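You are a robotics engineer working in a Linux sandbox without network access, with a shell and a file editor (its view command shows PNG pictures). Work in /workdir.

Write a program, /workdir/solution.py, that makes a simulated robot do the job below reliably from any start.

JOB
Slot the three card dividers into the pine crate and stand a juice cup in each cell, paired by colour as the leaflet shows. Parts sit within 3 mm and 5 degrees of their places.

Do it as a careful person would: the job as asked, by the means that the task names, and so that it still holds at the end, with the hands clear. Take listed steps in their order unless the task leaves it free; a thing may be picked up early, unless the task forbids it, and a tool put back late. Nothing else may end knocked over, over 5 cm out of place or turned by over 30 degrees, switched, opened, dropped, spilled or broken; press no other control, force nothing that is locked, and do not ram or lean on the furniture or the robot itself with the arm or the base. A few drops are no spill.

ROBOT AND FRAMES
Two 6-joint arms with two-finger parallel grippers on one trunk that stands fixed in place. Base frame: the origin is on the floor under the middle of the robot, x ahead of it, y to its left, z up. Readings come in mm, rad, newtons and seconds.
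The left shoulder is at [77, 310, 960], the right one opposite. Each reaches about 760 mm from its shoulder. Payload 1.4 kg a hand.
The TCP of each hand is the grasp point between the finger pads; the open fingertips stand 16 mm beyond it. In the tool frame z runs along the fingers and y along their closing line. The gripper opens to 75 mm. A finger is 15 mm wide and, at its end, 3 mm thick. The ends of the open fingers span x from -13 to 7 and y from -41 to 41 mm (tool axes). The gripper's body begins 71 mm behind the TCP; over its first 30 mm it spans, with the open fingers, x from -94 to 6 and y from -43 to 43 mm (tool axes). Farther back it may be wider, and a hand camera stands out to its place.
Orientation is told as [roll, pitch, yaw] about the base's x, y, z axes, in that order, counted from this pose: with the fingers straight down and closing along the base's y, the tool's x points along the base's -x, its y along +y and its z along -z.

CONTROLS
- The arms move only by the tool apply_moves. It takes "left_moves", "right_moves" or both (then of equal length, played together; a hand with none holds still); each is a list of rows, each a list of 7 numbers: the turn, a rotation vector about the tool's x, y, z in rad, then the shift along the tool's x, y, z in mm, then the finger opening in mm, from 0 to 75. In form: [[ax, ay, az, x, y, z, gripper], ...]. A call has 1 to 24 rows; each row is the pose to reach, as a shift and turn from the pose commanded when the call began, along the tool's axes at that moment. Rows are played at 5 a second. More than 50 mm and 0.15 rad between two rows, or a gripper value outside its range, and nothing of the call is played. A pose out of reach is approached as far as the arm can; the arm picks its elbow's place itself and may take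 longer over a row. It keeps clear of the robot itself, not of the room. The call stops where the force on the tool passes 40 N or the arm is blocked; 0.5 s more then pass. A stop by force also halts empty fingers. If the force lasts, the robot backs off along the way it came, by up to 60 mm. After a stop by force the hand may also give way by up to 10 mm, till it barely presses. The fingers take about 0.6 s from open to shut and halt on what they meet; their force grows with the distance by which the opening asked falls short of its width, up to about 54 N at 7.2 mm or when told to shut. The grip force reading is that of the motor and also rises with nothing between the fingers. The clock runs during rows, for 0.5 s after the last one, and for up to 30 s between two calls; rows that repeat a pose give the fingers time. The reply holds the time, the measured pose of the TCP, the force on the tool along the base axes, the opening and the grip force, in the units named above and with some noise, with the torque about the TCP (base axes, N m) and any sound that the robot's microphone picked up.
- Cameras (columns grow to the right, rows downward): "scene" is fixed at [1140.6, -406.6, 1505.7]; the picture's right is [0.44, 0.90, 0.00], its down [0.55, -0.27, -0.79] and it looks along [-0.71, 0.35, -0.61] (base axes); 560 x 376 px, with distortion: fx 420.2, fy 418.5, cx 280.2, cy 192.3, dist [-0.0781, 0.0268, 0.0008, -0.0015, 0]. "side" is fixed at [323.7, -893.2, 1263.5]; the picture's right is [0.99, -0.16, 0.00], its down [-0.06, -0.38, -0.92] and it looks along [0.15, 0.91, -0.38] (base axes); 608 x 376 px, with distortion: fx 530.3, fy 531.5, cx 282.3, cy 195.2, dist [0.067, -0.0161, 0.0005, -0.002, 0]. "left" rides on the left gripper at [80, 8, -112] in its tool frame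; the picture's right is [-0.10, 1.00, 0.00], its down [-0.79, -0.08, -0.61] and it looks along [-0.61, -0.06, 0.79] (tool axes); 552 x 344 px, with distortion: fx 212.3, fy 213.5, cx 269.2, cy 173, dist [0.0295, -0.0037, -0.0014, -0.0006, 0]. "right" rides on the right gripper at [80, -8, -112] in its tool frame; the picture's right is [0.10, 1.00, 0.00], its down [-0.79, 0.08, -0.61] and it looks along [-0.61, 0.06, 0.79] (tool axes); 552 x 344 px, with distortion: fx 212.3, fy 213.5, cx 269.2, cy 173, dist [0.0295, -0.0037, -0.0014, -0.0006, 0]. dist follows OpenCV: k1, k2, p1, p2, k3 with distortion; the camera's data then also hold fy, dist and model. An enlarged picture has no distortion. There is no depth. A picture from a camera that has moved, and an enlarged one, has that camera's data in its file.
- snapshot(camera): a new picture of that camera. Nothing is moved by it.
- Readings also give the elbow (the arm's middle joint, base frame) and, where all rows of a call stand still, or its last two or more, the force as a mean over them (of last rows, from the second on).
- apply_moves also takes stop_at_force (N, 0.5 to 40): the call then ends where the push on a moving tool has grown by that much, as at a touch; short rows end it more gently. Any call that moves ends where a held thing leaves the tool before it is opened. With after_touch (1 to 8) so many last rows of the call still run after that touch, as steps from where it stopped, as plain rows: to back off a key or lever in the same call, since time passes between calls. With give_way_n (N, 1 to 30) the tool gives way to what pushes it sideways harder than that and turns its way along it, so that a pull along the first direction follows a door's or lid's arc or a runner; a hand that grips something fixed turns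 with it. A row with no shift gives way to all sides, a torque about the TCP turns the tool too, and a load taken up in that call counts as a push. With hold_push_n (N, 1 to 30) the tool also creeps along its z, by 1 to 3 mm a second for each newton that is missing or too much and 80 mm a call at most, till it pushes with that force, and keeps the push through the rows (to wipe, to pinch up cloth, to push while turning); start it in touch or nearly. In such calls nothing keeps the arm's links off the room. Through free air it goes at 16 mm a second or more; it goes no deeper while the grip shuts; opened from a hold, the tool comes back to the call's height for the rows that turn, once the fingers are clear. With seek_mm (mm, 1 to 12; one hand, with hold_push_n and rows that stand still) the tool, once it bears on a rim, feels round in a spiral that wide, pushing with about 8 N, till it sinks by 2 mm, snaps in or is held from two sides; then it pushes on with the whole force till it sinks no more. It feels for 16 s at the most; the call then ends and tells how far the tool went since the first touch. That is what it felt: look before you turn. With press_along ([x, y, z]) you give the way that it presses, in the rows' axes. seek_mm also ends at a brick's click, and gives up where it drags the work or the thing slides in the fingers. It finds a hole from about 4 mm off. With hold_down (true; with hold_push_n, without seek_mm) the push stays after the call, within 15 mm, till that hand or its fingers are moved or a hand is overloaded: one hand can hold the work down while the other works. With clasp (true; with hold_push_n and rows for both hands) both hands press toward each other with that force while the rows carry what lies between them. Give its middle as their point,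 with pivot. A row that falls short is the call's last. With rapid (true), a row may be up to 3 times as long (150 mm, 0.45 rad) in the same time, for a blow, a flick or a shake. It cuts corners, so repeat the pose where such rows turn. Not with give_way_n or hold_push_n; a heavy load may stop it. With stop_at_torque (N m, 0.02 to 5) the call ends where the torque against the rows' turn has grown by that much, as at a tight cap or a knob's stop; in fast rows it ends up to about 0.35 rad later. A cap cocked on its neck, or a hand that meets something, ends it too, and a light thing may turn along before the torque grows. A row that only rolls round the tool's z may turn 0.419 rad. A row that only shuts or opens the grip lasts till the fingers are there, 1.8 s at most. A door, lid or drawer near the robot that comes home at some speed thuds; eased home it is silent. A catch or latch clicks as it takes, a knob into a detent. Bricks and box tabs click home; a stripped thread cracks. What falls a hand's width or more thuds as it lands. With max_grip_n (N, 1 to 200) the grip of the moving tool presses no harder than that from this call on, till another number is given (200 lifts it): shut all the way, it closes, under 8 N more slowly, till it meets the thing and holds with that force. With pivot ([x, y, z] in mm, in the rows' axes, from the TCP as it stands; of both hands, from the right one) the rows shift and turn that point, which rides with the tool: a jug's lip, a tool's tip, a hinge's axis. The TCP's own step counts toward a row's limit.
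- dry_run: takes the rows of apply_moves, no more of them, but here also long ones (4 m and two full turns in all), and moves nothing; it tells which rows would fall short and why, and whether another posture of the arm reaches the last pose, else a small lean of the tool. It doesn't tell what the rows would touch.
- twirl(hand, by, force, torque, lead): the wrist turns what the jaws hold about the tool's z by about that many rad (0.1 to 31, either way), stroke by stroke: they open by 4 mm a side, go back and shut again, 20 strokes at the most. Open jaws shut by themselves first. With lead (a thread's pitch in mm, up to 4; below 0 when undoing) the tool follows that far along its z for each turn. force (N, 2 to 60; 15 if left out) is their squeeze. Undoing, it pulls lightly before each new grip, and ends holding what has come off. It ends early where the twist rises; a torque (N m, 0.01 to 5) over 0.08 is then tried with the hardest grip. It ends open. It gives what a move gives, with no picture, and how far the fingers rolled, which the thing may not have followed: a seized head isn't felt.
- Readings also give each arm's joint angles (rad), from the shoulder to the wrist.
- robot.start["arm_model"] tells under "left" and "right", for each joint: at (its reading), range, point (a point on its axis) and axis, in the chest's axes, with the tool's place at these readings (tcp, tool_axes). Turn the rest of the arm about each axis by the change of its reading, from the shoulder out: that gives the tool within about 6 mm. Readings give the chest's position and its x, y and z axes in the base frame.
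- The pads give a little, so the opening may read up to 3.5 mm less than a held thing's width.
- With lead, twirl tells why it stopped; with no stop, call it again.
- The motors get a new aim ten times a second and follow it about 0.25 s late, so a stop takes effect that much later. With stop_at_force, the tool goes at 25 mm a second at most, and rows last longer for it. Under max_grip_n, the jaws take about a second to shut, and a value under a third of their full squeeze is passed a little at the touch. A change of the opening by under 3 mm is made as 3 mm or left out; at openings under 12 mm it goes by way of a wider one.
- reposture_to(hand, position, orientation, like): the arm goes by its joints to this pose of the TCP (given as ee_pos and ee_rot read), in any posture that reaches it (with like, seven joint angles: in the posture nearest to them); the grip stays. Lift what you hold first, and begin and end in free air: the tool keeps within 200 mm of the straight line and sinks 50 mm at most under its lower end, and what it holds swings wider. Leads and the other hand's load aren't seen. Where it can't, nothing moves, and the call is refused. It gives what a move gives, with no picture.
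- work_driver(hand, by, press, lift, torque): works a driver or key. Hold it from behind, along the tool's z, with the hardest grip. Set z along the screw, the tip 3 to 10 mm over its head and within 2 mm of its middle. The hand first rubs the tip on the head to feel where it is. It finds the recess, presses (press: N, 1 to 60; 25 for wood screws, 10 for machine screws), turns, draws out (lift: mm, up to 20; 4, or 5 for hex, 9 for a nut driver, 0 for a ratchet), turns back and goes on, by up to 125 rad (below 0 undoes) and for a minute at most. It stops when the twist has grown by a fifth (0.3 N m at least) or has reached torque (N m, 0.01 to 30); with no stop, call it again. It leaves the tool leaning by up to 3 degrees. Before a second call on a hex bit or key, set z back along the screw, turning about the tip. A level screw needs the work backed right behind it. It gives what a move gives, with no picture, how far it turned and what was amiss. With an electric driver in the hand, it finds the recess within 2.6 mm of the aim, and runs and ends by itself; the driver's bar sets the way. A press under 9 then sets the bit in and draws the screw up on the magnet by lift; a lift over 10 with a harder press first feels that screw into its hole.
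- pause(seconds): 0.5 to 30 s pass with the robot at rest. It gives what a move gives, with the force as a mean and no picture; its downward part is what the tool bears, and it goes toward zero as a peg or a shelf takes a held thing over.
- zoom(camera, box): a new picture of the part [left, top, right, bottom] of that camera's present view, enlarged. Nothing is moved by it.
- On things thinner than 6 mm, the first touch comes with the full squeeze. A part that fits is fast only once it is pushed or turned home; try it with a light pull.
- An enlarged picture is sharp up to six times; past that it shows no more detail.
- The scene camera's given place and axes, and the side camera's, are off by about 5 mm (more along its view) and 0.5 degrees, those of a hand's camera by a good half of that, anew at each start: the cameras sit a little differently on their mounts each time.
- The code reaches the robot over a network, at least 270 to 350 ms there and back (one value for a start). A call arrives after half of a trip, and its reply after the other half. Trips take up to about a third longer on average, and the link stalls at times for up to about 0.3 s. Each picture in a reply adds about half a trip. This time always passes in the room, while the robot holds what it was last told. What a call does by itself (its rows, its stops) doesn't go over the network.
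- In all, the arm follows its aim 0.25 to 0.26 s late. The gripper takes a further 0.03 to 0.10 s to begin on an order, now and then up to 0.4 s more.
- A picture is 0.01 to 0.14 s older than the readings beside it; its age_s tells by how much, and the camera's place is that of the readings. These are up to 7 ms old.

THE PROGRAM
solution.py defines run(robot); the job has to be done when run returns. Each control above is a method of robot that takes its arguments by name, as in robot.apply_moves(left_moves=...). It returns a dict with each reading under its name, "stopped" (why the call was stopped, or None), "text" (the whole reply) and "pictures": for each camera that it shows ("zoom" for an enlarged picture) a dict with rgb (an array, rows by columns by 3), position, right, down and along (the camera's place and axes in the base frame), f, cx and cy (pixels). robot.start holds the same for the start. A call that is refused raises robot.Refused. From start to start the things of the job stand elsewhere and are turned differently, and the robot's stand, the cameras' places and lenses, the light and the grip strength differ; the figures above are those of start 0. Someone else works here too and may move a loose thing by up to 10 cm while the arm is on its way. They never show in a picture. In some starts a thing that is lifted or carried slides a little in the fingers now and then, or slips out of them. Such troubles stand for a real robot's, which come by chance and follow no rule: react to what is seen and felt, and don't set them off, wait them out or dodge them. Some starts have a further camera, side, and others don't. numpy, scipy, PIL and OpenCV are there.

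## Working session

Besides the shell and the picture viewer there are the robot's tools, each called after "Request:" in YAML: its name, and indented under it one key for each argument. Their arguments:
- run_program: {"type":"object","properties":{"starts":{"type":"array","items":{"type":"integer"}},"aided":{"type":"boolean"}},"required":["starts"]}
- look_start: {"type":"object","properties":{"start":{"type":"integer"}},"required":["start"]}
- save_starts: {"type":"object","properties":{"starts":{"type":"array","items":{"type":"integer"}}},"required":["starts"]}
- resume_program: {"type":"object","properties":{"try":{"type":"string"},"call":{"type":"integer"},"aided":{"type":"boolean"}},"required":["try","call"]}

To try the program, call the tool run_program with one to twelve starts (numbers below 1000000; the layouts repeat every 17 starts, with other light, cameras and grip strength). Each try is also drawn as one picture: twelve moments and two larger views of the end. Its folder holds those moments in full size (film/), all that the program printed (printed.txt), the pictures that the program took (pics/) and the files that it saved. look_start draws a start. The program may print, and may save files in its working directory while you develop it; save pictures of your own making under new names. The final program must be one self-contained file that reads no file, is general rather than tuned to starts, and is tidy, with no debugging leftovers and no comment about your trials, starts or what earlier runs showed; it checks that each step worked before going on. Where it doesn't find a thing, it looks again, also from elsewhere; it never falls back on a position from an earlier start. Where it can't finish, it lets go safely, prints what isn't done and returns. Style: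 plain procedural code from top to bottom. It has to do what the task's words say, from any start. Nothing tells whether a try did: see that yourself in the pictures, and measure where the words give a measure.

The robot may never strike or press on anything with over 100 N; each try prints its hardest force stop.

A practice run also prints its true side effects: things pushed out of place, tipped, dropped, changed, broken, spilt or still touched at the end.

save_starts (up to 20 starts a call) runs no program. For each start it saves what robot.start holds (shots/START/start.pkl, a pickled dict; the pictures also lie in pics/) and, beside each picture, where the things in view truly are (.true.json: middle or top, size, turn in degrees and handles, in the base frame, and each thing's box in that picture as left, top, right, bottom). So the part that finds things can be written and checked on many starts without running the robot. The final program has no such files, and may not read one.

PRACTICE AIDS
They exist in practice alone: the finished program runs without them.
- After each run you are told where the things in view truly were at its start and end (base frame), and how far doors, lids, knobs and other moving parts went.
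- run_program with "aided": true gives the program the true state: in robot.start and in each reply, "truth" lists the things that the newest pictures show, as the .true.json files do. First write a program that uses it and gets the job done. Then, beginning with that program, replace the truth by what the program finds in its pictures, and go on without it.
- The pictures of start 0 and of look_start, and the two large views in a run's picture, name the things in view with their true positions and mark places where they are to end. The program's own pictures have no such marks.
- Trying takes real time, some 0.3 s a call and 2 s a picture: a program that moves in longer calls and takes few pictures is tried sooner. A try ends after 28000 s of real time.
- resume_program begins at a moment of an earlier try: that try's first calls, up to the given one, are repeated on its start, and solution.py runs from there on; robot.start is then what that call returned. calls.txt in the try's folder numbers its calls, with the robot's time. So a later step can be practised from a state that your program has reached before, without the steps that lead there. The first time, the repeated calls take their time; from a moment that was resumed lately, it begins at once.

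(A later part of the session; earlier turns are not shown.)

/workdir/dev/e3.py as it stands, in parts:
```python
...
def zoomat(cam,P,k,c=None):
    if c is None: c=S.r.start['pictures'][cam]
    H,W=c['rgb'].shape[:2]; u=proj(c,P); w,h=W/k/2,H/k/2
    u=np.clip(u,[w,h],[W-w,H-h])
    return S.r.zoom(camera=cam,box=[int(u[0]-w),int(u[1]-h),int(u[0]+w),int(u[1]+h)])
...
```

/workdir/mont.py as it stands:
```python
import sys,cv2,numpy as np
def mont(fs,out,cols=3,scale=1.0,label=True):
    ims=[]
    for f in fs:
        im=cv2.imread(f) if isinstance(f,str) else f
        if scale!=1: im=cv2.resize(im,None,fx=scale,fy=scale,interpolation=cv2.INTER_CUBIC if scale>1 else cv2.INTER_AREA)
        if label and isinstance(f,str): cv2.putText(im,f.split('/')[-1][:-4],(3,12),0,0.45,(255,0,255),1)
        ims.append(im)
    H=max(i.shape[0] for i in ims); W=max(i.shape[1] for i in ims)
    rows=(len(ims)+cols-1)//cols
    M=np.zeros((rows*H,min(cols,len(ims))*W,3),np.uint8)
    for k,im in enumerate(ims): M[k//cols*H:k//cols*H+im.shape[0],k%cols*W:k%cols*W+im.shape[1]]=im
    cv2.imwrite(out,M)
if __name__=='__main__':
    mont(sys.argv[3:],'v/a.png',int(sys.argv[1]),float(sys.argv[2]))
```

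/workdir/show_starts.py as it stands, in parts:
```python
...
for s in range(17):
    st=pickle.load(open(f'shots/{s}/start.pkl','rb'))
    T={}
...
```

```bash
cd /workdir; cat > dev/vis0.py <<'E'
import numpy as np, cv2, json
from scipy.spatial.transform import Rotation as Rot
from scipy.optimize import least_squares
def rotv(v): return Rot.from_rotvec(np.asarray(v,float)).as_matrix()
def Rz(a): return rotv([0,0,a])
def T_(R,p):
    T=np.eye(4); T[:3,:3]=R; T[:3,3]=p; return T
def app(T,P): return np.asarray(P,float)@T[:3,:3].T+T[:3,3]
def loadpic(f):
    p=json.load(open(f[:-4]+'.json')); p['rgb']=cv2.imread(f)[:,:,::-1].copy(); return p
def view(p):
    K=np.array([[p['f'],0,p['cx']],[0,p.get('fy',p['f']),p['cy']],[0,0,1.]])
    im=p['rgb']
    if 'dist' in p: im=cv2.undistort(im,K,np.array(p['dist'],float))
    R=np.array([p['right'],p['down'],p['along']],float).T
    u,_,vt=np.linalg.svd(R)
    return dict(K=K,rgb=im,T=T_(u@vt,p['position']))
def proj(v,Pc):
    return Pc[...,:2]/Pc[...,2:]*[v['K'][0,0],v['K'][1,1]]+v['K'][:2,2]
def hidden(P,eye,boxes,eps=0.3):
    d=eye-P; d=np.where(np.abs(d)<1e-9,1e-9,d)
    lo=(boxes[:,None,0]+eps-P)/d; hi=(boxes[:,None,1]-eps-P)/d
    a=np.minimum(lo,hi).max(-1); b=np.maximum(lo,hi).min(-1)
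    return ((a<b)&(b>0)&(a<1)).any(0)
E
cat > dev/cal.py <<'E'
import sys; sys.path.insert(0,'dev'); sys.path.insert(0,'.')
from vis0 import *
from mont import mont
d='runs/005_start15/pics/'
groups=[['004_left','005_zoom','006_zoom','007_zoom'],['010_left','011_zoom','012_zoom','013_zoom'],['015_left','016_zoom','018_zoom','019_zoom']]
names=['t','f','g','w','dp','zt','zc','m','px','ll','lz']
q0=np.array([7,6,4,5,5,48,42,8,34,55,22.])
def model(q):
    t,f,g,w,dp,zt,zc,m,px,ll,lz=q
    a,b=109,74.5; A,B=a-t,b-t; S=[]; bx=[]
    for (x,y,z) in [(a,b,52),(A,B,52),(A,B,f)]:
        c=[(x,y,z),(-x,y,z),(-x,-y,z),(x,-y,z)]
        S+=[(c[i],c[(i+1)%4]) for i in range(4)]
    for s in(-1,1):
        bx+=[sorted2((s*A,-b,0),(s*a,b,52)),sorted2((-a,s*B,0),(a,s*b,52))]
        S+=[((s*ll,-b,52),(s*ll,-B,52))]
    for o,u,n in [((A,0),(0,1),(-1,0)),((-A,0),(0,1),(1,0))]+[((sx*px,sy*B),(1,0),(0,-sy)) for sx in(-1,1) for sy in(-1,1)]:
        P=lambda uu,nn,z:(o[0]+u[0]*uu+n[0]*nn,o[1]+u[1]*uu+n[1]*nn,z)
        for s in(-1,1):
            i,e,k=s*g/2,s*(g/2+w),s*m/2
            S+=[(P(i,dp,f),P(i,dp,zc)),(P(e,dp,f),P(e,dp,zt)),(P(i,dp,zc),P(k,dp,zt)),(P(k,dp,zt),P(e,dp,zt)),(P(k,0,zt),P(e,0,zt)),(P(k,0,zt),P(k,dp,zt)),(P(e,0,zt),P(e,dp,zt)),(P(i,dp,f),P(e,dp,f))]
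            bx+=[sorted2(P(i,0,0),P(e,dp,zc)),sorted2(P(k,0,0),P(e,dp,zt))]
    return np.array(S,float),np.array(bx,float)
def sorted2(a,b): return (np.minimum(a,b),np.maximum(a,b))
V=[[view(loadpic(d+n+'.png')) for n in g] for g in groups]
W=T_(Rz(np.radians(-89)),[568,177,740])
# hand-picked corners for the first pose
picks=[(0,[(163,26),(237,226),(380,-1)],[(-109,-74.5,52),(109,-74.5,52),(-109,74.5,52)])]
pts=[[(0,(163,26),(-109,-74.5,52)),(0,(237,226),(109,-74.5,52)),(0,(186,101),(-55,-74.5,52)),(1,(230,112),(-102,0,48)),(2,(262,205),(102,0,48))],
     [(0,(91,62),(109,-74.5,52)),(0,(438,20),(-109,-67.5,52)),(0,(378,172),(-109,74.5,52)),(3,(290,235),(34,67.5,48))],
     [(1,(268,248),(34,67.5,48)),(2,(274,240),(-34,67.5,48)),(3,(278,232),(-102,0,48)),(0,(172,170),(102,67.5,52)),(0,(378,153),(-102,67.5,52))]]
Ts=[]
for g,pp in zip(V,pts):
    T0=np.linalg.inv(g[0]['T'])@W
    def mk(x): return T0@T_(rotv(x[:3]),x[3:])
    r=least_squares(lambda x:np.r_[np.concatenate([(proj(g[k],app(mk(x),P))-u)/g[k]['K'][0,0]*212 for k,u,P in pp]),x[:3]*20,x[3:]/20],np.zeros(6))
    Ts.append(mk(r.x)); print(np.round(r.fun,1))
for g in V:
    for v in g:
        L=np.log(v['rgb'].astype(np.float32)+15); v['L']=cv2.GaussianBlur(L,(0,0),0.8)
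def samples(q,fr,ids): S,_=model(q); return S[ids,0]+(S[ids,1]-S[ids,0])*fr[:,None]
q=q0.copy()
for it,rad in enumerate([2.5,2,1.5,1.5,1.2,1,1,.8,.6,.6,.6]):
    S,bx=model(q); obs=[]
    for gi,g in enumerate(V):
        T=Ts[gi]; eye=np.linalg.inv(T)[:3,3]
        for v in g:
            n=np.maximum(1,(np.linalg.norm(S[:,1]-S[:,0],axis=1)/4).astype(int)); ids=np.repeat(np.arange(len(S)),n); fr=np.concatenate([(np.arange(k)+.5)/k for k in n])
            P=samples(q,fr,ids); Pc=app(T,P); u=proj(v,Pc); tg=proj(v,app(T,samples(q,fr+1e-3,ids)))-u; ln=np.linalg.norm(tg,axis=1)*1e3/n[ids]; tg/=np.linalg.norm(tg,axis=1)[:,None]; nr=tg[:,::-1]*[1,-1]
            ok=~hidden(P,eye,bx,0.2)&(u>6).all(1)&(u<[546,338]).all(1)&(Pc[:,2]>10)
            R=int(np.clip(rad*v['K'][0,0]/170,2,25)); o=np.arange(-R-1,R+1.01,.5)
            G=u[:,None,None]+nr[:,None,None]*o[None,:,None,None]+(tg*np.minimum(ln,20)[:,None])[:,None,None]*np.linspace(-.3,.3,5)[None,None,:,None]
            G=G.astype(np.float32).reshape(len(u),-1,2); I=cv2.remap(v['L'],G[...,0],G[...,1],cv2.INTER_LINEAR).reshape(len(u),len(o),5,3).mean(2)
            e=np.linalg.norm(I[:,2:]-I[:,:-2],axis=2); oo=o[1:-1]; k=(e*np.exp(-.5*(oo/R)**2)).argmax(1); ar=np.arange(len(u)); ok&=(k>0)&(k<len(oo)-1)&(e[ar,k]>.03)
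            k=np.clip(k,1,len(oo)-2); sub=(e[ar,k-1]-e[ar,k+1])/(2*(e[ar,k-1]-2*e[ar,k]+e[ar,k+1])-1e-9)*.5
            tgt=u+nr*(oo[k]+np.clip(sub,-.5,.5))[:,None]
            obs.append((gi,v,ids[ok],fr[ok],tgt[ok],nr[ok]))
    def res(x):
        qq=x[:len(q)] if it>1 else q; S,_=model(qq); out=[]
        for gi,v,ids,fr,tgt,nr in obs:
            y=x[len(q)+6*gi:][:6]; T=Ts[gi]@T_(rotv(y[:3]),y[3:])
            out.append(((proj(v,app(T,S[ids,0]+(S[ids,1]-S[ids,0])*fr[:,None]))+x[-2:]-tgt)*nr).sum(1))
        return np.concatenate(out+[(x[:len(q)]-q0)*.05,x[-2:]*.1])
    r=least_squares(res,np.r_[q,np.zeros(20)],loss='cauchy',f_scale=max(rad,.7),max_nfev=15)
    if it>1: q=r.x[:len(q)]
    for gi in range(3): y=r.x[len(q)+6*gi:][:6]; Ts[gi]=Ts[gi]@T_(rotv(y[:3]),y[3:])
    print(it,dict(zip(names,np.round(q,2).tolist())),np.round(np.median(np.abs(r.fun)),2),np.round(r.x[-2:],2))
out=[]
S,bx=model(q)
for gi,g in enumerate(V):
    E=np.linalg.inv(g[0]['T'])@W@np.linalg.inv(Ts[gi]); print('cam err',np.round(np.degrees(Rot.from_matrix(E[:3,:3]).as_rotvec()),2),np.round(E[:3,3],1))
    for v in g:
        im=v['rgb'][:,:,::-1].copy(); P=(S[:,0,None]+(S[:,1]-S[:,0])[:,None]*np.linspace(0,1,25)[None,:,None]).reshape(-1,3)
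        P=P[~hidden(P,np.linalg.inv(Ts[gi])[:3,3],bx,.2)]
        for u in proj(v,app(Ts[gi],P)):
            if 0<=u[0]<551 and 0<=u[1]<343: im[int(round(u[1])),int(round(u[0]))]=(255,255,0)
        out.append(im)
mont([out[i] for i in (0,1,2,4,6,7,9,10,11)],'v/a.png',3)
E
python3 dev/cal.py
```

```text
[-0.1  1.9 -5.3 -1.3  3.6  3.3 -0.4 -4.1  0.7  0.4  1.2  0.3  0.5  0.1
 -0.2 -0.2]
[-0.3 -0.1 -0.2 -0.2 -0.6  1.1  1.6 -0.6 -0.6 -0.9  0.3 -0.1  0.  -0. ]
[ 0.8 -0.9 -1.7  0.2  1.2 -0.8  0.7  0.9 -1.5  1.  -0.5  0.3  0.6  0.2
  0.3 -0.2]
0 {'t': 7.0, 'f': 6.0, 'g': 4.0, 'w': 5.0, 'dp': 5.0, 'zt': 48.0, 'zc': 42.0, 'm': 8.0, 'px': 34.0, 'll': 55.0, 'lz': 22.0} 1.01 [ 0.11 -0.63]
1 {'t': 7.0, 'f': 6.0, 'g': 4.0, 'w': 5.0, 'dp': 5.0, 'zt': 48.0, 'zc': 42.0, 'm': 8.0, 'px': 34.0, 'll': 55.0, 'lz': 22.0} 0.69 [ 0.02 -0.44]
2 {'t': 6.99, 'f': 6.61, 'g': 3.99, 'w': 5.2, 'dp': 5.0, 'zt': 50.04, 'zc': 46.09, 'm': 8.42, 'px': 34.49, 'll': 55.0, 'lz': 22.0} 0.39 [-0.28 -0.63]
3 {'t': 7.02, 'f': 6.82, 'g': 3.99, 'w': 5.18, 'dp': 5.07, 'zt': 50.51, 'zc': 45.45, 'm': 8.81, 'px': 34.48, 'll': 55.0, 'lz': 22.0} 0.34 [-0.41 -0.57]
4 {'t': 7.0, 'f': 6.97, 'g': 3.99, 'w': 5.18, 'dp': 5.07, 'zt': 50.49, 'zc': 45.64, 'm': 8.85, 'px': 34.49, 'll': 59.98, 'lz': 22.0} 0.32 [-0.4  -0.64]
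5 {'t': 6.96, 'f': 6.93, 'g': 3.99, 'w': 5.18, 'dp': 5.07, 'zt': 50.47, 'zc': 45.33, 'm': 8.86, 'px': 34.51, 'll': 60.23, 'lz': 22.0} 0.31 [-0.4  -0.64]
6 {'t': 6.95, 'f': 6.95, 'g': 3.99, 'w': 5.18, 'dp': 5.06, 'zt': 50.47, 'zc': 45.33, 'm': 8.86, 'px': 34.51, 'll': 60.23, 'lz': 22.0} 0.3 [-0.4  -0.65]
7 {'t': 6.93, 'f': 6.98, 'g': 4.0, 'w': 5.18, 'dp': 5.06, 'zt': 50.44, 'zc': 45.27, 'm': 8.87, 'px': 34.52, 'll': 60.23, 'lz': 22.0} 0.29 [-0.4  -0.68]
8 {'t': 6.91, 'f': 7.05, 'g': 4.0, 'w': 5.19, 'dp': 5.05, 'zt': 50.43, 'zc': 45.25, 'm': 8.87, 'px': 34.53, 'll': 60.26, 'lz': 22.0} 0.28 [-0.4 -0.7]
9 {'t': 6.91, 'f': 7.08, 'g': 4.0, 'w': 5.19, 'dp': 5.04, 'zt': 50.43, 'zc': 45.26, 'm': 8.87, 'px': 34.53, 'll': 60.26, 'lz': 22.0} 0.27 [-0.4  -0.71]
10 {'t': 6.91, 'f': 7.08, 'g': 4.0, 'w': 5.19, 'dp': 5.04, 'zt': 50.42, 'zc': 45.24, 'm': 8.88, 'px': 34.53, 'll': 60.26, 'lz': 22.0} 0.27 [-0.4 -0.7]
cam err [0.17 1.35 2.16] [-0.3  1.1 -6.7]
cam err [-1.52 -0.75  1.35] [-0.1 -6.9 -4.5]
cam err [-1.61 -0.43  1.  ] [ 3.3 -3.9 -8.4]
```

View /workdir/v/a.png

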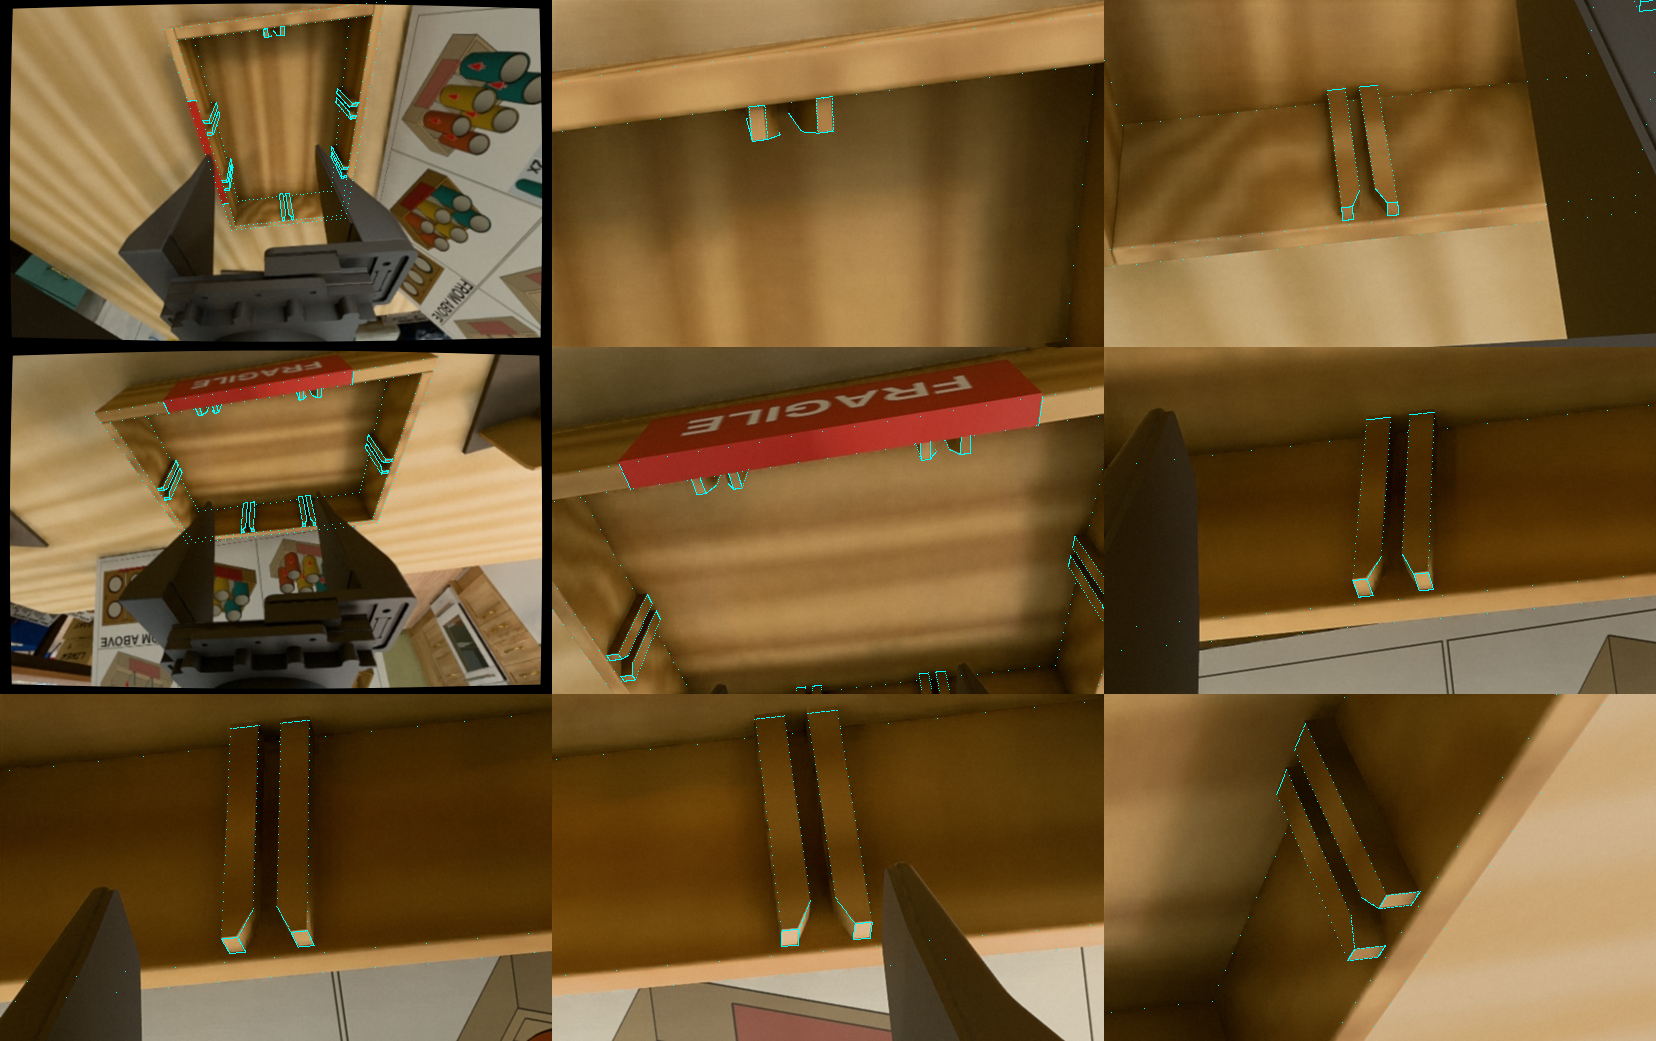

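```bash
cd /workdir; cat > dev/tv.py <<'E'
import sys,pickle,glob; sys.path.insert(0,'dev'); sys.path.insert(0,'.')
from vis0 import *
from mont import mont
out=[];lf=[]
for s in range(17):
    st=pickle.load(open(f'shots/{s}/start.pkl','rb')); v=view(st['pictures']['scene'])
    xs=np.arange(950,50,-3.); ys=np.arange(750,-700,-3.5)
    P=np.stack(np.broadcast_arrays(xs[:,None],ys[None],740.),-1)
    u=proj(v,app(np.linalg.inv(v['T']),P)).astype(np.float32)
    im=cv2.remap(v['rgb'],u[...,0],u[...,1],cv2.INTER_LINEAR)[:,:,::-1].copy()
    for x in(200,300): cv2.line(im,(0,int((950-x)/3)),(999,int((950-x)/3)),(255,255,0),1)
    cv2.line(im,(int(750/3.5),0),(int(750/3.5),999),(255,255,0),1); cv2.putText(im,str(s),(3,14),0,.5,(255,0,255),2)
    out.append(im)
mont(out[1:],'v/a.png',4)
E
python3 dev/tv.py; python3 - <<'E'
import sys; sys.path.insert(0,'/workdir')
import cv2,numpy as np,os
os.chdir('/workdir')
from mont import mont
mont([f'shots/{s}/pics/000_side.png' for s in range(1,17)],'v/b.png',4,0.7)
E
```

```text
(no output)
```

View /workdir/v/a.png

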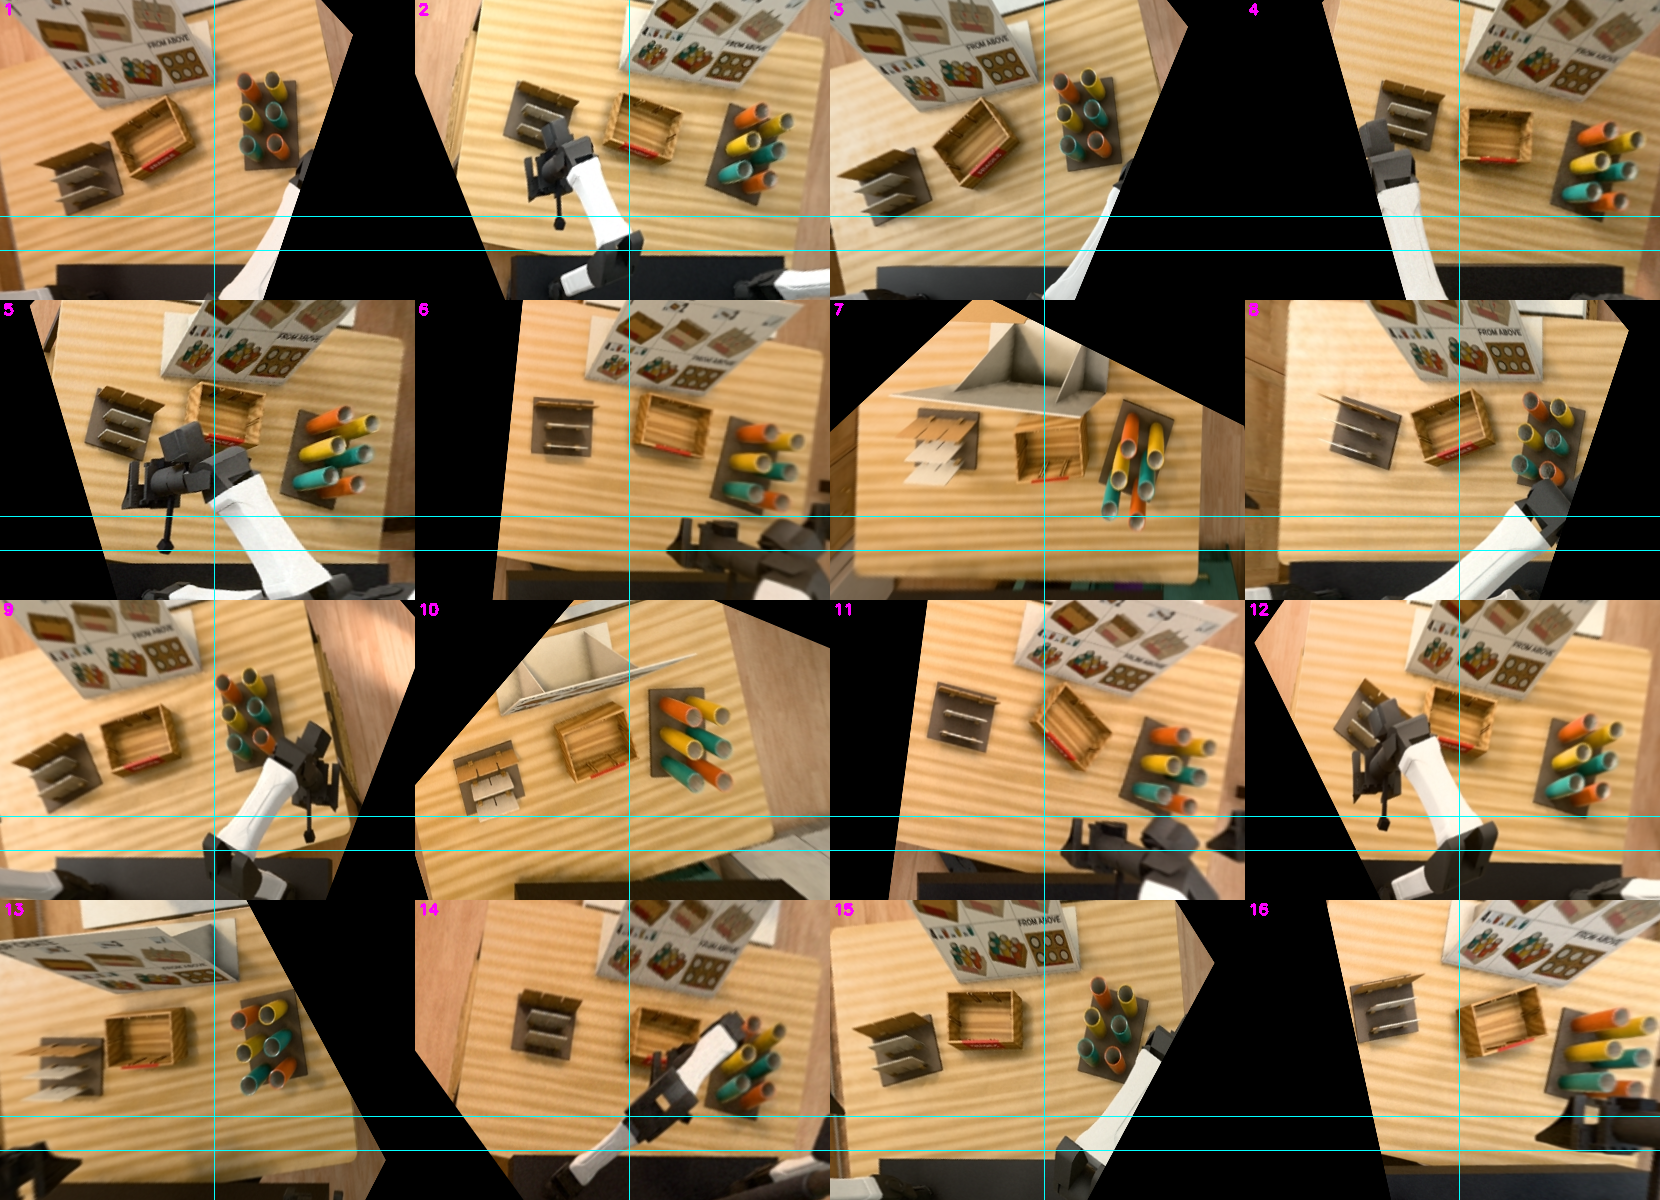

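```bash
cd /workdir; cat > dev/p1_geom.py <<'E'
import cv2
import numpy as np
from scipy.ndimage import gaussian_filter1d
from scipy.spatial import ConvexHull
from scipy.spatial.transform import Rotation

RANDOM = np.random.default_rng(1)
UP = np.array([0.0, 0.0, 1.0])
TABLE_Z = 740.0


# ---------------------------------------------------------------- poses (4 x 4, mm)

def turn(vector):
    return Rotation.from_rotvec(np.asarray(vector, float)).as_matrix()


def turn_of(matrix):
    return Rotation.from_matrix(matrix[:3, :3]).as_rotvec()


def pose(position=(0, 0, 0), rotation=np.eye(3)):
    result = np.eye(4)
    result[:3, :3] = rotation
    result[:3, 3] = position
    return result


def shift(x=0.0, y=0.0, z=0.0):
    return pose((x, y, z))


def spin(degrees):
    return pose(rotation=turn(UP * np.radians(degrees)))


def on_table(x, y, yaw):
    return shift(x, y, TABLE_Z) @ spin(yaw)


def inverse(frame):
    return pose(-frame[:3, :3].T @ frame[:3, 3], frame[:3, :3].T)


def carry(frame, points):
    return np.asarray(points, float) @ frame[:3, :3].T + frame[:3, 3]


def yaw_of(frame):
    return np.degrees(np.arctan2(frame[1, 0], frame[0, 0]))


def lean_of(frame):
    return np.degrees(np.arccos(np.clip(frame[2, 2], -1, 1)))


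def wrapped(degrees):
    return (degrees + 180) % 360 - 180


def levelled(frame):
    return on_table(frame[0, 3], frame[1, 3], yaw_of(frame))


def nudged(frame, twist):
    return frame @ pose(twist[3:], turn(twist[:3]))


def twist_between(first, second):
    step = inverse(first) @ second
    return np.r_[turn_of(step), step[:3, 3]]


def doubt(degrees, millimetres, pivot=np.eye(4)):
    """Covariance of a body's twist, given turns and shifts about a pivot in the body's frame."""
    spread = np.r_[np.radians(np.ones(3) * degrees), np.ones(3) * millimetres]
    adjoint = np.zeros((6, 6))
    adjoint[:3, :3] = adjoint[3:, 3:] = pivot[:3, :3]
    adjoint[3:, :3] = np.cross(pivot[:3, 3], pivot[:3, :3].T).T
    return adjoint @ np.diag(spread ** 2) @ adjoint.T


# ---------------------------------------------------------------- shapes of the things

def solid(points):
    return np.unique(np.round(ConvexHull(np.asarray(points, float)).equations, 5), axis=0)


def corners(xs, ys, zs):
    return np.array([(x, y, z) for x in xs for y in ys for z in zs], float)


def ring(points):
    points = np.asarray(points, float)
    return list(zip(points, np.roll(points, -1, axis=0)))


def rectangle(x, y, z):
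    return ring([(x, y, z), (-x, y, z), (-x, -y, z), (x, -y, z)])


def circle(radius, z, count=32):
    angles = np.arange(count) * 2 * np.pi / count
    return np.stack([radius * np.cos(angles), radius * np.sin(angles), np.full(count, z)], 1)


def shape(lines, solids, **more):
    return dict(lines=np.array(lines, float).reshape(-1, 2, 3), solids=list(solids), **more)


def joined(*placed):
    """One rigid shape made of (shape, pose) pairs."""
    lines = [carry(frame, part["lines"]) for part, frame in placed]
    solids = [planes @ inverse(frame) for part, frame in placed for planes in part["solids"]]
    return shape(np.concatenate(lines), solids)


CRATE_X, CRATE_Y, CRATE_TOP, WALL, FLOOR = 109.0, 74.5, 52.0, 7.0, 7.0
PITCH = 69.0
LABEL_X, LABEL_FOOT = 60.0, 22.0
BOARD_X, BOARD_Y, BOARD_TOP = 105.0, 85.0, 6.0
CARD_HEIGHT, LONG_HALF, SHORT_HALF = 62.0, 101.0, 66.5
CUP_RADIUS, CUP_HEIGHT, CUP_WALL, CUP_FOOT = 26.0, 88.0, 2.6, 24.5


def crate_shape():
    """Origin under the crate's middle, x along it, the label on the -y side."""
    inner_x, inner_y = CRATE_X - WALL, CRATE_Y - WALL
    lines = rectangle(CRATE_X, CRATE_Y, CRATE_TOP) + rectangle(inner_x, inner_y, CRATE_TOP)
    lines += rectangle(inner_x, inner_y, FLOOR) + rectangle(CRATE_X, CRATE_Y, 0)
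    lines.append(((-LABEL_X, -CRATE_Y, LABEL_FOOT), (LABEL_X, -CRATE_Y, LABEL_FOOT)))
    solids = [solid(corners((-CRATE_X, CRATE_X), (-CRATE_Y, CRATE_Y), (0, FLOOR)))]
    for s in (-1, 1):
        solids.append(solid(corners((s * inner_x, s * CRATE_X), (-CRATE_Y, CRATE_Y), (0, CRATE_TOP))))
        solids.append(solid(corners((-CRATE_X, CRATE_X), (s * inner_y, s * CRATE_Y), (0, CRATE_TOP))))
        fold = (s * LABEL_X, -CRATE_Y, CRATE_TOP)
        lines += [(fold, (s * LABEL_X, -inner_y, CRATE_TOP)), (fold, (s * LABEL_X, -CRATE_Y, LABEL_FOOT))]
        for y in (-CRATE_Y, CRATE_Y):
            lines.append(((s * CRATE_X, y, 0), (s * CRATE_X, y, CRATE_TOP)))
    ribs = []
    for s in (-1, 1):
        side = [(2.0 * s, FLOOR), (2.0 * s, 45.3), (4.45 * s, 50.5), (7.2 * s, 50.5), (7.2 * s, FLOOR)]
        face, back = ([(u, depth, z) for u, z in side] for depth in (5.0, 0.0))
        ribs.append((shape(ring(face) + [(face[2], back[2]), (face[3], back[3]), (back[2], back[3])],
                           [solid(face + back)]), np.eye(4)))
    groove = joined(*ribs)
    places = [shift(s * inner_x) @ spin(90 * s) for s in (-1, 1)]
    places += [shift(s * PITCH / 2, t * inner_y) @ spin(90 + 90 * t) for s in (-1, 1) for t in (-1, 1)]
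    return joined((shape(lines, solids), np.eye(4)), *[(groove, place) for place in places])


def card_shape(half, slots, slots_up):
    """Origin in the middle of the foot edge, x along the card."""
    bevel, gap, mouth, throat, depth = 3.0, 2.0, 4.5, 4.0, 31.5
    edge = [(-half, bevel), (-half + bevel, 0)]
    for x in slots:
        edge += [(x - mouth, 0), (x - gap, throat), (x - gap, depth),
                 (x + gap, depth), (x + gap, throat), (x + mouth, 0)]
    edge += [(half - bevel, 0), (half, bevel), (half, CARD_HEIGHT - bevel), (half - bevel, CARD_HEIGHT),
             (-half + bevel, CARD_HEIGHT), (-half, CARD_HEIGHT - bevel)]
    if slots_up:
        edge = [(x, CARD_HEIGHT - z) for x, z in edge]
    front, back = ([(x, y, z) for x, z in edge] for y in (-1.5, 1.5))
    limits = [-half] + [x + s * gap for x in slots for s in (-1, 1)] + [half]
    spine = (0, CARD_HEIGHT - depth) if slots_up else (depth, CARD_HEIGHT)
    solids = [solid([p for p in front + back if low <= p[0] <= high])
              for low, high in zip(limits[::2], limits[1::2])]
    solids.append(solid(corners((-half + bevel, half - bevel), (-1.5, 1.5), spine)))
    return shape(ring(front) + ring(back) + list(zip(front, back)), solids, half=half)


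def cup_shape():
    """Origin in the middle of the foot; its sides depend on the eye and are added in lines_seen."""
    lines = ring(circle(CUP_RADIUS, CUP_HEIGHT)) + ring(circle(CUP_RADIUS - CUP_WALL, CUP_HEIGHT))
    lines += ring(circle(CUP_FOOT, 0.5))
    body = np.r_[circle(CUP_RADIUS, CUP_HEIGHT, 16), circle(CUP_FOOT, 0, 16)]
    return shape(lines, [solid(body)], round=True)


def gripper_hulls(opening):
    """Generous hulls of the two fingers and the gripper's body, in the tool frame."""
    hulls = [corners((-97, 12), (-48, 48), (-130, -62))]
    for s in (-1, 1):
        inner = s * (opening / 2 - 1.5)
        hulls.append(np.r_[corners((-14, 9), (inner, inner + 6 * s), (19,)),
                           corners((-75, 12), (inner, inner + 30 * s), (-64,))])
    return hulls


CRATE = crate_shape()
LONG_CARD = card_shape(LONG_HALF, (-PITCH / 2, PITCH / 2), True)
SHORT_CARD = card_shape(SHORT_HALF, (0.0,), False)
CUP = cup_shape()
BOARD = shape(rectangle(BOARD_X, BOARD_Y, BOARD_TOP),
              [solid(corners((-BOARD_X, BOARD_X), (-BOARD_Y, BOARD_Y), (0, BOARD_TOP)))])
E
cat > dev/p2_vis.py <<'E'


# ---------------------------------------------------------------- pictures

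def make_view(picture):
    """An undistorted picture with its camera; 'free' marks the pixels that show the room."""
    focal = np.array([picture["f"], picture.get("fy", picture["f"])], float)
    centre = np.array([picture["cx"], picture["cy"]], float) - 0.5
    rgb = np.ascontiguousarray(picture["rgb"])
    free = np.ones(rgb.shape[:2], np.uint8)
    if picture.get("dist") is not None:
        lens = np.array([[focal[0], 0, centre[0]], [0, focal[1], centre[1]], [0, 0, 1]])
        grid = cv2.initUndistortRectifyMap(lens, np.array(picture["dist"], float), None, lens,
                                           rgb.shape[1::-1], cv2.CV_32FC1)
        rgb = cv2.remap(rgb, *grid, cv2.INTER_CUBIC, borderMode=cv2.BORDER_REPLICATE)
        free = cv2.remap(free, *grid, cv2.INTER_NEAREST)
    free = cv2.erode(free, np.ones((7, 7), np.uint8), borderValue=0)
    axes = Rotation.from_matrix(np.array([picture["right"], picture["down"], picture["along"]]).T)
    return dict(rgb=rgb, focal=focal, centre=centre, pose=pose(picture["position"], axes.as_matrix()),
                log=cv2.GaussianBlur(np.log(rgb.astype(np.float32) + 20), (0, 0), 0.7),
                inside=free > 0, free=free > 0, own=[])


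def pixels(view, in_camera):
    return in_camera[..., :2] / np.maximum(in_camera[..., 2:], 1.0) * view["focal"] + view["centre"]


def pixels_of(view, points):
    return pixels(view, carry(inverse(view["pose"]), points))


def look_up(image, spots, layer=None):
    column = np.clip(np.rint(spots[..., 0]), 0, image.shape[-1] - 1).astype(int)
    row = np.clip(np.rint(spots[..., 1]), 0, image.shape[-2] - 1).astype(int)
    return image[row, column] if layer is None else image[layer, row, column]


def block_out(view, hulls):
    """Notes things that ride with the camera; the hulls are given in the view's frame."""
    covered = np.zeros(view["free"].shape, np.uint8)
    for hull in hulls:
        in_camera = carry(inverse(view["pose"]), hull)
        view["own"].append(solid(in_camera))
        spots = np.clip(pixels(view, in_camera), -20000, 20000).astype(np.int32)
        cv2.fillConvexPoly(covered, cv2.convexHull(spots), 1)
    view["free"] = view["free"] & (covered == 0)


def hidden(points, solids, slack=0.25):
    """Which points (camera frame) lie behind one of the convex solids (camera frame)."""
    planes = np.concatenate(solids)
    starts = np.cumsum([0] + [len(s) for s in solids[:-1]])
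    rate = planes[:, :3] @ points.T
    crossing = -(planes[:, 3:] + slack) / np.where(np.abs(rate) < 1e-9, 1e-9, rate)
    enters = np.maximum.reduceat(np.where(rate < 0, crossing, 0), starts)
    leaves = np.minimum.reduceat(np.where(rate >= 0, crossing, 1), starts)
    return (enters < leaves).any(0)


def lines_seen(body, eye):
    if not body.get("round"):
        return body["lines"]
    bearing, away = np.arctan2(eye[1], eye[0]), np.hypot(eye[0], eye[1])
    radius = CUP_FOOT + (CUP_RADIUS - CUP_FOOT) * eye[2] / CUP_HEIGHT
    if away < radius + 2:
        return body["lines"]
    sides = []
    for angle in bearing + np.arccos(radius / away) * np.array([-1, 1]):
        c, s = np.cos(angle), np.sin(angle)
        sides.append([(CUP_FOOT * c, CUP_FOOT * s, 3), (CUP_RADIUS * c, CUP_RADIUS * s, CUP_HEIGHT - 3)])
    return np.r_[body["lines"], sides]


def outline(view, body, frame, others=(), spacing=10.0):
    """Points along the body's edges that the view shows, with each one's stretch of edge."""
    to_camera = inverse(view["pose"]) @ frame
    lines = lines_seen(body, inverse(to_camera)[:3, 3])
    ends = pixels(view, carry(to_camera, lines))
    counts = np.clip(np.linalg.norm(ends[:, 1] - ends[:, 0], axis=1) / spacing + 0.7, 0, 80).astype(int)
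    line = np.repeat(np.arange(len(lines)), counts)
    index = np.arange(len(line)) - np.repeat(np.cumsum(counts) - counts, counts)
    stretch = (lines[line, 1] - lines[line, 0]) / counts[line, None]
    points = lines[line, 0] + stretch * (index[:, None] + 0.5)
    in_camera = carry(to_camera, points)
    keep = (in_camera[:, 2] > 20) & look_up(view["inside"], pixels(view, in_camera))
    solids = list(view["own"])
    for other, place in [(body, frame), *others]:
        from_camera = inverse(place) @ view["pose"]
        solids += [planes @ from_camera for planes in other["solids"]]
    keep[keep] = ~hidden(in_camera[keep], solids)
    return points[keep], stretch[keep]


def edge_geometry(view, frame, points, stretch):
    """Pixel, stretch in pixels, normal, and the normal motion per unit of the body's twist."""
    to_camera = inverse(view["pose"]) @ frame
    in_camera = carry(to_camera, points)
    spots = pixels(view, in_camera)
    along = pixels(view, carry(to_camera, points + stretch / 2)) \
        - pixels(view, carry(to_camera, points - stretch / 2))
    normal = along[:, ::-1] * (1, -1) / np.maximum(np.linalg.norm(along, axis=1, keepdims=True), 1e-6)
    scaled = normal * view["focal"] / in_camera[:, 2:]
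    slope = np.c_[scaled, -(scaled * in_camera[:, :2]).sum(1) / in_camera[:, 2]] @ to_camera[:3, :3]
    return spots, along, normal, np.c_[np.cross(points, slope), slope]


def crispness(fine, broad):
    """How far a colour gradient stands out from its smooth surroundings, from 0 to 1."""
    size = np.sqrt((fine * fine).sum(-1)) + 1e-6
    excess = np.maximum(size - 0.8 * np.maximum((broad * fine).sum(-1), 0) / size, 0)
    return excess / (excess + 0.03), excess


def nearest_edges(view, spots, along, normal, reach):
    """Distance along each normal to the likeliest edge, and that edge's strength."""
    steps = np.arange(-np.ceil(reach) - 6, np.ceil(reach) + 6.1, 0.5)
    grid = spots[:, None, None] + normal[:, None, None] * steps[None, :, None, None] \
        + along[:, None, None] * np.linspace(-0.36, 0.36, 5)[None, None, :, None]
    grid = grid.astype(np.float32).reshape(len(spots), -1, 2)
    profile = cv2.remap(view["log"], grid[..., 0], grid[..., 1], cv2.INTER_LINEAR,
                        borderMode=cv2.BORDER_REPLICATE).reshape(len(spots), len(steps), 5, 3).mean(2)
    fine = gaussian_filter1d(profile, 1.0, axis=1, order=1) * 2
    strength, size = crispness(fine, gaussian_filter1d(fine, 6.0, axis=1))
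    peak = (size >= np.roll(size, 1, 1)) & (size > np.roll(size, -1, 1)) & (np.abs(steps) <= reach + 0.5)
    merit = peak * strength * np.exp(-0.5 * (steps / (0.7 * reach)) ** 2)
    best = np.clip(merit.argmax(1), 1, len(steps) - 2)
    rows = np.arange(len(spots))
    before, at, after = (size[rows, best + k] for k in (-1, 0, 1))
    fraction = np.clip((before - after) / np.minimum(2 * (before - 2 * at + after), -1e-9), -0.5, 0.5)
    return steps[best] + fraction / 2, strength[rows, best] * peak[rows, best]


def refine(views, body, frame, expected, spread, others=(), reaches=(3.0, 2.0, 1.5, 1.0)):
    """Lays the body's edges on the pictures' edges. Gives the pose, its match from 0 to 1,
    and the number of edge points in view."""
    stiffness = np.linalg.inv(spread)
    finest = min(view["focal"][0] for view in views)
    match, count = 0.0, 0
    for reach in reaches:
        found = []
        for view in views:
            points, stretch = outline(view, body, frame, others)
            if len(points):
                spots, along, normal, slopes = edge_geometry(view, frame, points, stretch)
                scale = reach * (view["focal"][0] / finest) ** 0.7
                offset, strength = nearest_edges(view, spots, along, normal, scale)
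                found.append(np.c_[slopes, offset, strength, np.full(len(points), scale)])
        if not found:
            return frame, 0.0, 0
        found = np.concatenate(found)
        slopes, (offset, strength, scale) = found[:, :6], found[:, 6:].T
        pull = stiffness @ twist_between(frame, expected)
        twist = np.zeros(6)
        for _ in range(5):
            weight = strength ** 2 / (1 + ((offset - slopes @ twist) / (0.45 * scale)) ** 2) ** 2
            twist = np.linalg.solve(slopes.T * weight @ slopes + stiffness, slopes.T * weight @ offset + pull)
        frame = nudged(frame, twist)
        match = np.mean(strength * np.exp(-0.5 * ((offset - slopes @ twist) / 0.8) ** 2))
        count = len(found)
    return frame, match, count


DIRECTIONS = 12


def edge_maps(view, blur):
    """For each edge direction, how near a crisp edge lies to each pixel, less what is usual there."""
    if "edges" not in view:
        across_x = cv2.Sobel(view["log"], cv2.CV_32F, 1, 0, ksize=1) / 2
        across_y = cv2.Sobel(view["log"], cv2.CV_32F, 0, 1, ksize=1) / 2
        x, y = np.meshgrid(np.arange(-5, 6), np.arange(-5, 6))
        view["edges"] = {0: []}
        for angle in np.arange(DIRECTIONS) * np.pi / DIRECTIONS:
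            c, s = float(np.cos(angle)), float(np.sin(angle))
            kernel = np.exp(-0.5 * ((c * x + s * y) / 0.5) ** 2 - 0.5 * ((c * y - s * x) / 2.8) ** 2)
            fine = cv2.filter2D(c * across_x + s * across_y, -1, (kernel / kernel.sum()).astype(np.float32))
            view["edges"][0].append(crispness(fine, cv2.GaussianBlur(fine, (0, 0), 2.5))[0] * view["free"])
    if blur not in view["edges"]:
        free = view["free"].astype(np.float32)
        share = cv2.blur(free, (31, 31)) + 1e-3
        layers = [cv2.GaussianBlur(layer, (0, 0), blur) for layer in view["edges"][0]]
        view["edges"][blur] = np.array([(layer - cv2.blur(layer, (31, 31)) / share) * free for layer in layers]) \
            * max(1.0, blur) ** 0.7
    return view["edges"][blur]


def spots_under(view, frame, twists, points):
    """Pixels of the body's points for each of many twists of its pose."""
    to_camera = inverse(view["pose"]) @ frame
    turns = (to_camera[:3, :3] @ turn(twists[:, :3])).astype(np.float32)
    places = carry(to_camera, twists[:, 3:]).astype(np.float32)
    return pixels(view, points.astype(np.float32) @ turns.transpose(0, 2, 1) + places[:, None])


def locate(views, body, expected, spread, others=(), patches=None):
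    """Searches round the expected pose, from broad to fine, and refines the best candidates.
    Patches are (points, map, weight): parts of the body that should lie where the map is high."""
    view = views[0]
    points, stretch = outline(view, body, expected, others, 8.0)
    if len(points) < 12:
        return expected, 0.0, 0
    chosen = RANDOM.permutation(len(points))[:260]
    points, stretch = points[chosen], stretch[chosen]
    _, _, normal, slopes = edge_geometry(view, expected, points, stretch)
    layer = np.rint(np.arctan2(normal[:, 1], normal[:, 0]) / np.pi * DIRECTIONS).astype(int) % DIRECTIONS
    stiffness, motion = np.linalg.inv(spread), slopes.T @ slopes / len(points)

    def colour_and_prior(twists):
        total = -0.003 * ((twists @ stiffness) * twists).sum(1)
        for patch, values, weight in patches or ():
            total += weight * look_up(values, spots_under(view, expected, twists, patch)).mean(1)
        return total

    def merit(twists, blur):
        spots = spots_under(view, expected, twists, points)
        return look_up(edge_maps(view, blur), spots, layer).mean(1) + colour_and_prior(twists)

    def scatter(covariance, count):
        return RANDOM.standard_normal((count, 6)) @ np.linalg.cholesky(covariance).T

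    wide = np.sqrt(np.trace(motion @ spread)) > 6
    twists = np.r_[np.zeros((1, 6)), scatter(spread * 1.4, 8000 if wide else 1500)]
    values = merit(twists, 3.0 if wide else 1.6)
    stages = ((160, 3.0, 3.0), (120, 2.2, 1.6), (80, 1.5, 1.6)) if wide else ()
    for keep, step, blur in stages + ((50, 1.2, 1.6), (40, 0.9, 0.8), (24, 0.6, 0.8)):
        twists = twists[np.argsort(-values)[:keep]]
        for _ in range(2):
            steps = scatter(np.linalg.inv(motion * 4 / step ** 2 + stiffness * 4), keep * 20).reshape(keep, 20, 6)
            steps[:, 0] = 0
            brood = twists[:, None] + steps
            values = merit(brood.reshape(-1, 6), blur).reshape(keep, 20)
            twists, values = brood[np.arange(keep), values.argmax(1)], values.max(1)
    distinct = []
    for twist in twists[np.argsort(-values)]:
        if len(distinct) < 4 and all((twist - t) @ motion @ (twist - t) > 1.5 ** 2 for t in distinct):
            distinct.append(twist)
    results = [refine(views, body, nudged(expected, twist), expected, spread, others, (2.5, 1.8, 1.3, 1.0))
               for twist in distinct]
    bonus = colour_and_prior(np.array([twist_between(expected, result[0]) for result in results]))
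    return results[int(np.argmax(bonus + [result[1] for result in results]))]
E
cat > dev/tools.py <<'E'
import sys,json,pickle,glob,time,os
sys.path.insert(0,'/workdir')
from mont import mont
def load_parts(g,*names):
    for n in names: exec(compile(open(f'/workdir/dev/{n}.py').read(),n,'exec'),g)
load_parts(globals(),'p1_geom','p2_vis')
np.set_printoptions(suppress=True,precision=2,linewidth=200)
def loadpic(f):
    p=json.load(open(f[:-4]+'.json')); p['rgb']=cv2.imread(f)[:,:,::-1].copy(); return p
def draw(view,items,im=None,sc=1,col=(255,255,0),spacing=4):
    if im is None: im=cv2.resize(view['rgb'][:,:,::-1].copy(),None,fx=sc,fy=sc,interpolation=cv2.INTER_CUBIC)
    for k,(b,T) in enumerate(items):
        P,_=outline(view,b,T,items[:k]+items[k+1:],spacing)
        for u in (pixels_of(view,carry(T,P))+.5)*sc-.5:
            cv2.circle(im,(int(round(u[0])),int(round(u[1]))),0,col,-1)
    return im
def ray_to(view,u,T,axis,val):
    c=inverse(T)@view['pose']; d=c[:3,:3]@np.r_[(np.array(u)-view['centre'])/view['focal'],1]
    return c[:3,3]+d*(val-c[axis,3])/d[axis]
E
cat > dev/cal2.py <<'E'
from tools import *
d='runs/005_start15/pics/'
V=[make_view(loadpic(d+n+'.png')) for n in ['023_left','024_zoom','025_zoom','026_zoom','027_zoom','028_zoom']]
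RACK=joined((BOARD,np.eye(4)),(LONG_CARD,shift(0,60,6)),(SHORT_CARD,shift(0,0,6)),(SHORT_CARD,shift(0,-60,6)))
W=on_table(489,463,-76); t=time.time()
T,m,n=locate(V,RACK,W,doubt(3,6,inverse(W)@V[0]['pose'])); print(twist_between(W,T),m,n,time.time()-t)
f=lambda k,u,ax,val:print(k,u,ray_to(V[k],u,T,ax,val))
for u in[(199,105),(213,116),(214,201),(241,198),(242,110),(257,97)]: f(3,u,1,-61.5)
for u in[(123,303),(134,311),(187,135),(196,126)]: f(4,u,1,-61.5)
for u in[(243,93),(262,91),(239,190),(259,186),(227,207),(270,204)]: f(5,u,1,58.5)
for u in[(224,85),(303,75)]: f(4,u,2,6)
for u in[(220,155),(298,147)]: f(4,u,1,-61.5)
for u in[(209,122),(292,114)]: f(4,u,2,22)
for u in[(178,142),(200,140),(328,127),(350,124)]: f(2,u,2,22)
out=[draw(v,[(RACK,T)]) for v in V[1:]]
V=[make_view(loadpic(d+n+'.png')) for n in ['032_right','033_zoom']]
W=on_table(527,-290,0)@shift(z=6)
T,m,n=locate(V,CUP,W,doubt(2,6,inverse(W)@V[0]['pose'])); print(twist_between(W,T),m,n)
out.append(draw(V[1],[(CUP,T)]))
for f,op in [('runs/004_start0/pics/024_left.png',2.4),('runs/004_start0/pics/019_left.png',39.7),('runs/005_start15/pics/023_left.png',75)]:
    v=make_view(loadpic(f)); ax=Rotation.from_matrix(np.array([[-0.0995,0.995,0],[-0.788,-0.0788,-0.61],[-0.607,-0.0607,0.792]]).T).as_matrix()
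    tool=v['pose']@inverse(pose((80,8,-112),ax)); block_out(v,[carry(tool,h) for h in gripper_hulls(op)])
    im=v['rgb'][:,:,::-1].copy(); im[cv2.Canny(v['free'].astype(np.uint8)*255,50,100)>0]=(0,255,0); out.append(im)
mont(out,'v/a.png',3)
E
python3 dev/cal2.py
```

```text
[-0.03 -0.01  0.01  7.32  0.92 -5.41] 0.6517518772444848 1533 0.6916699409484863
3 (199, 105) [  4.57 -61.5    6.37]
3 (213, 116) [  2.28 -61.5   10.68]
3 (214, 201) [  1.8  -61.5   36.96]
3 (241, 198) [ -2.13 -61.5   37.02]
3 (242, 110) [ -2.28 -61.5    9.86]
3 (257, 97) [ -4.67 -61.5    6.08]
4 (123, 303) [ 66.05 -61.5   65.41]
4 (134, 311) [ 63.65 -61.5   68.05]
4 (187, 135) [ 66.34 -61.5   10.79]
4 (196, 126) [ 65.21 -61.5    7.58]
5 (243, 93) [36.65 58.5  36.93]
5 (262, 91) [32.36 58.5  36.87]
5 (239, 190) [36.41 58.5  63.93]
5 (259, 186) [32.15 58.5  63.36]
5 (227, 207) [38.78 58.5  68.09]
5 (270, 204) [29.66 58.5  68.33]
4 (224, 85) [ 57.68 -67.24   6.  ]
4 (303, 75) [ 42.64 -67.26   6.  ]
4 (220, 155) [ 58.27 -61.5   20.21]
4 (298, 147) [ 43.6  -61.5   20.77]
4 (209, 122) [ 57.26 -68.01  22.  ]
4 (292, 114) [ 42.36 -67.65  22.  ]
2 (178, 142) [59.47 58.54 22.  ]
2 (200, 140) [44.18 58.68 22.  ]
2 (328, 127) [-43.32  58.23  22.  ]
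2 (350, 124) [-58.02  57.42  22.  ]
[ 0.01 -0.06  0.    8.37  6.41  3.65] 0.616119119209369 213
```

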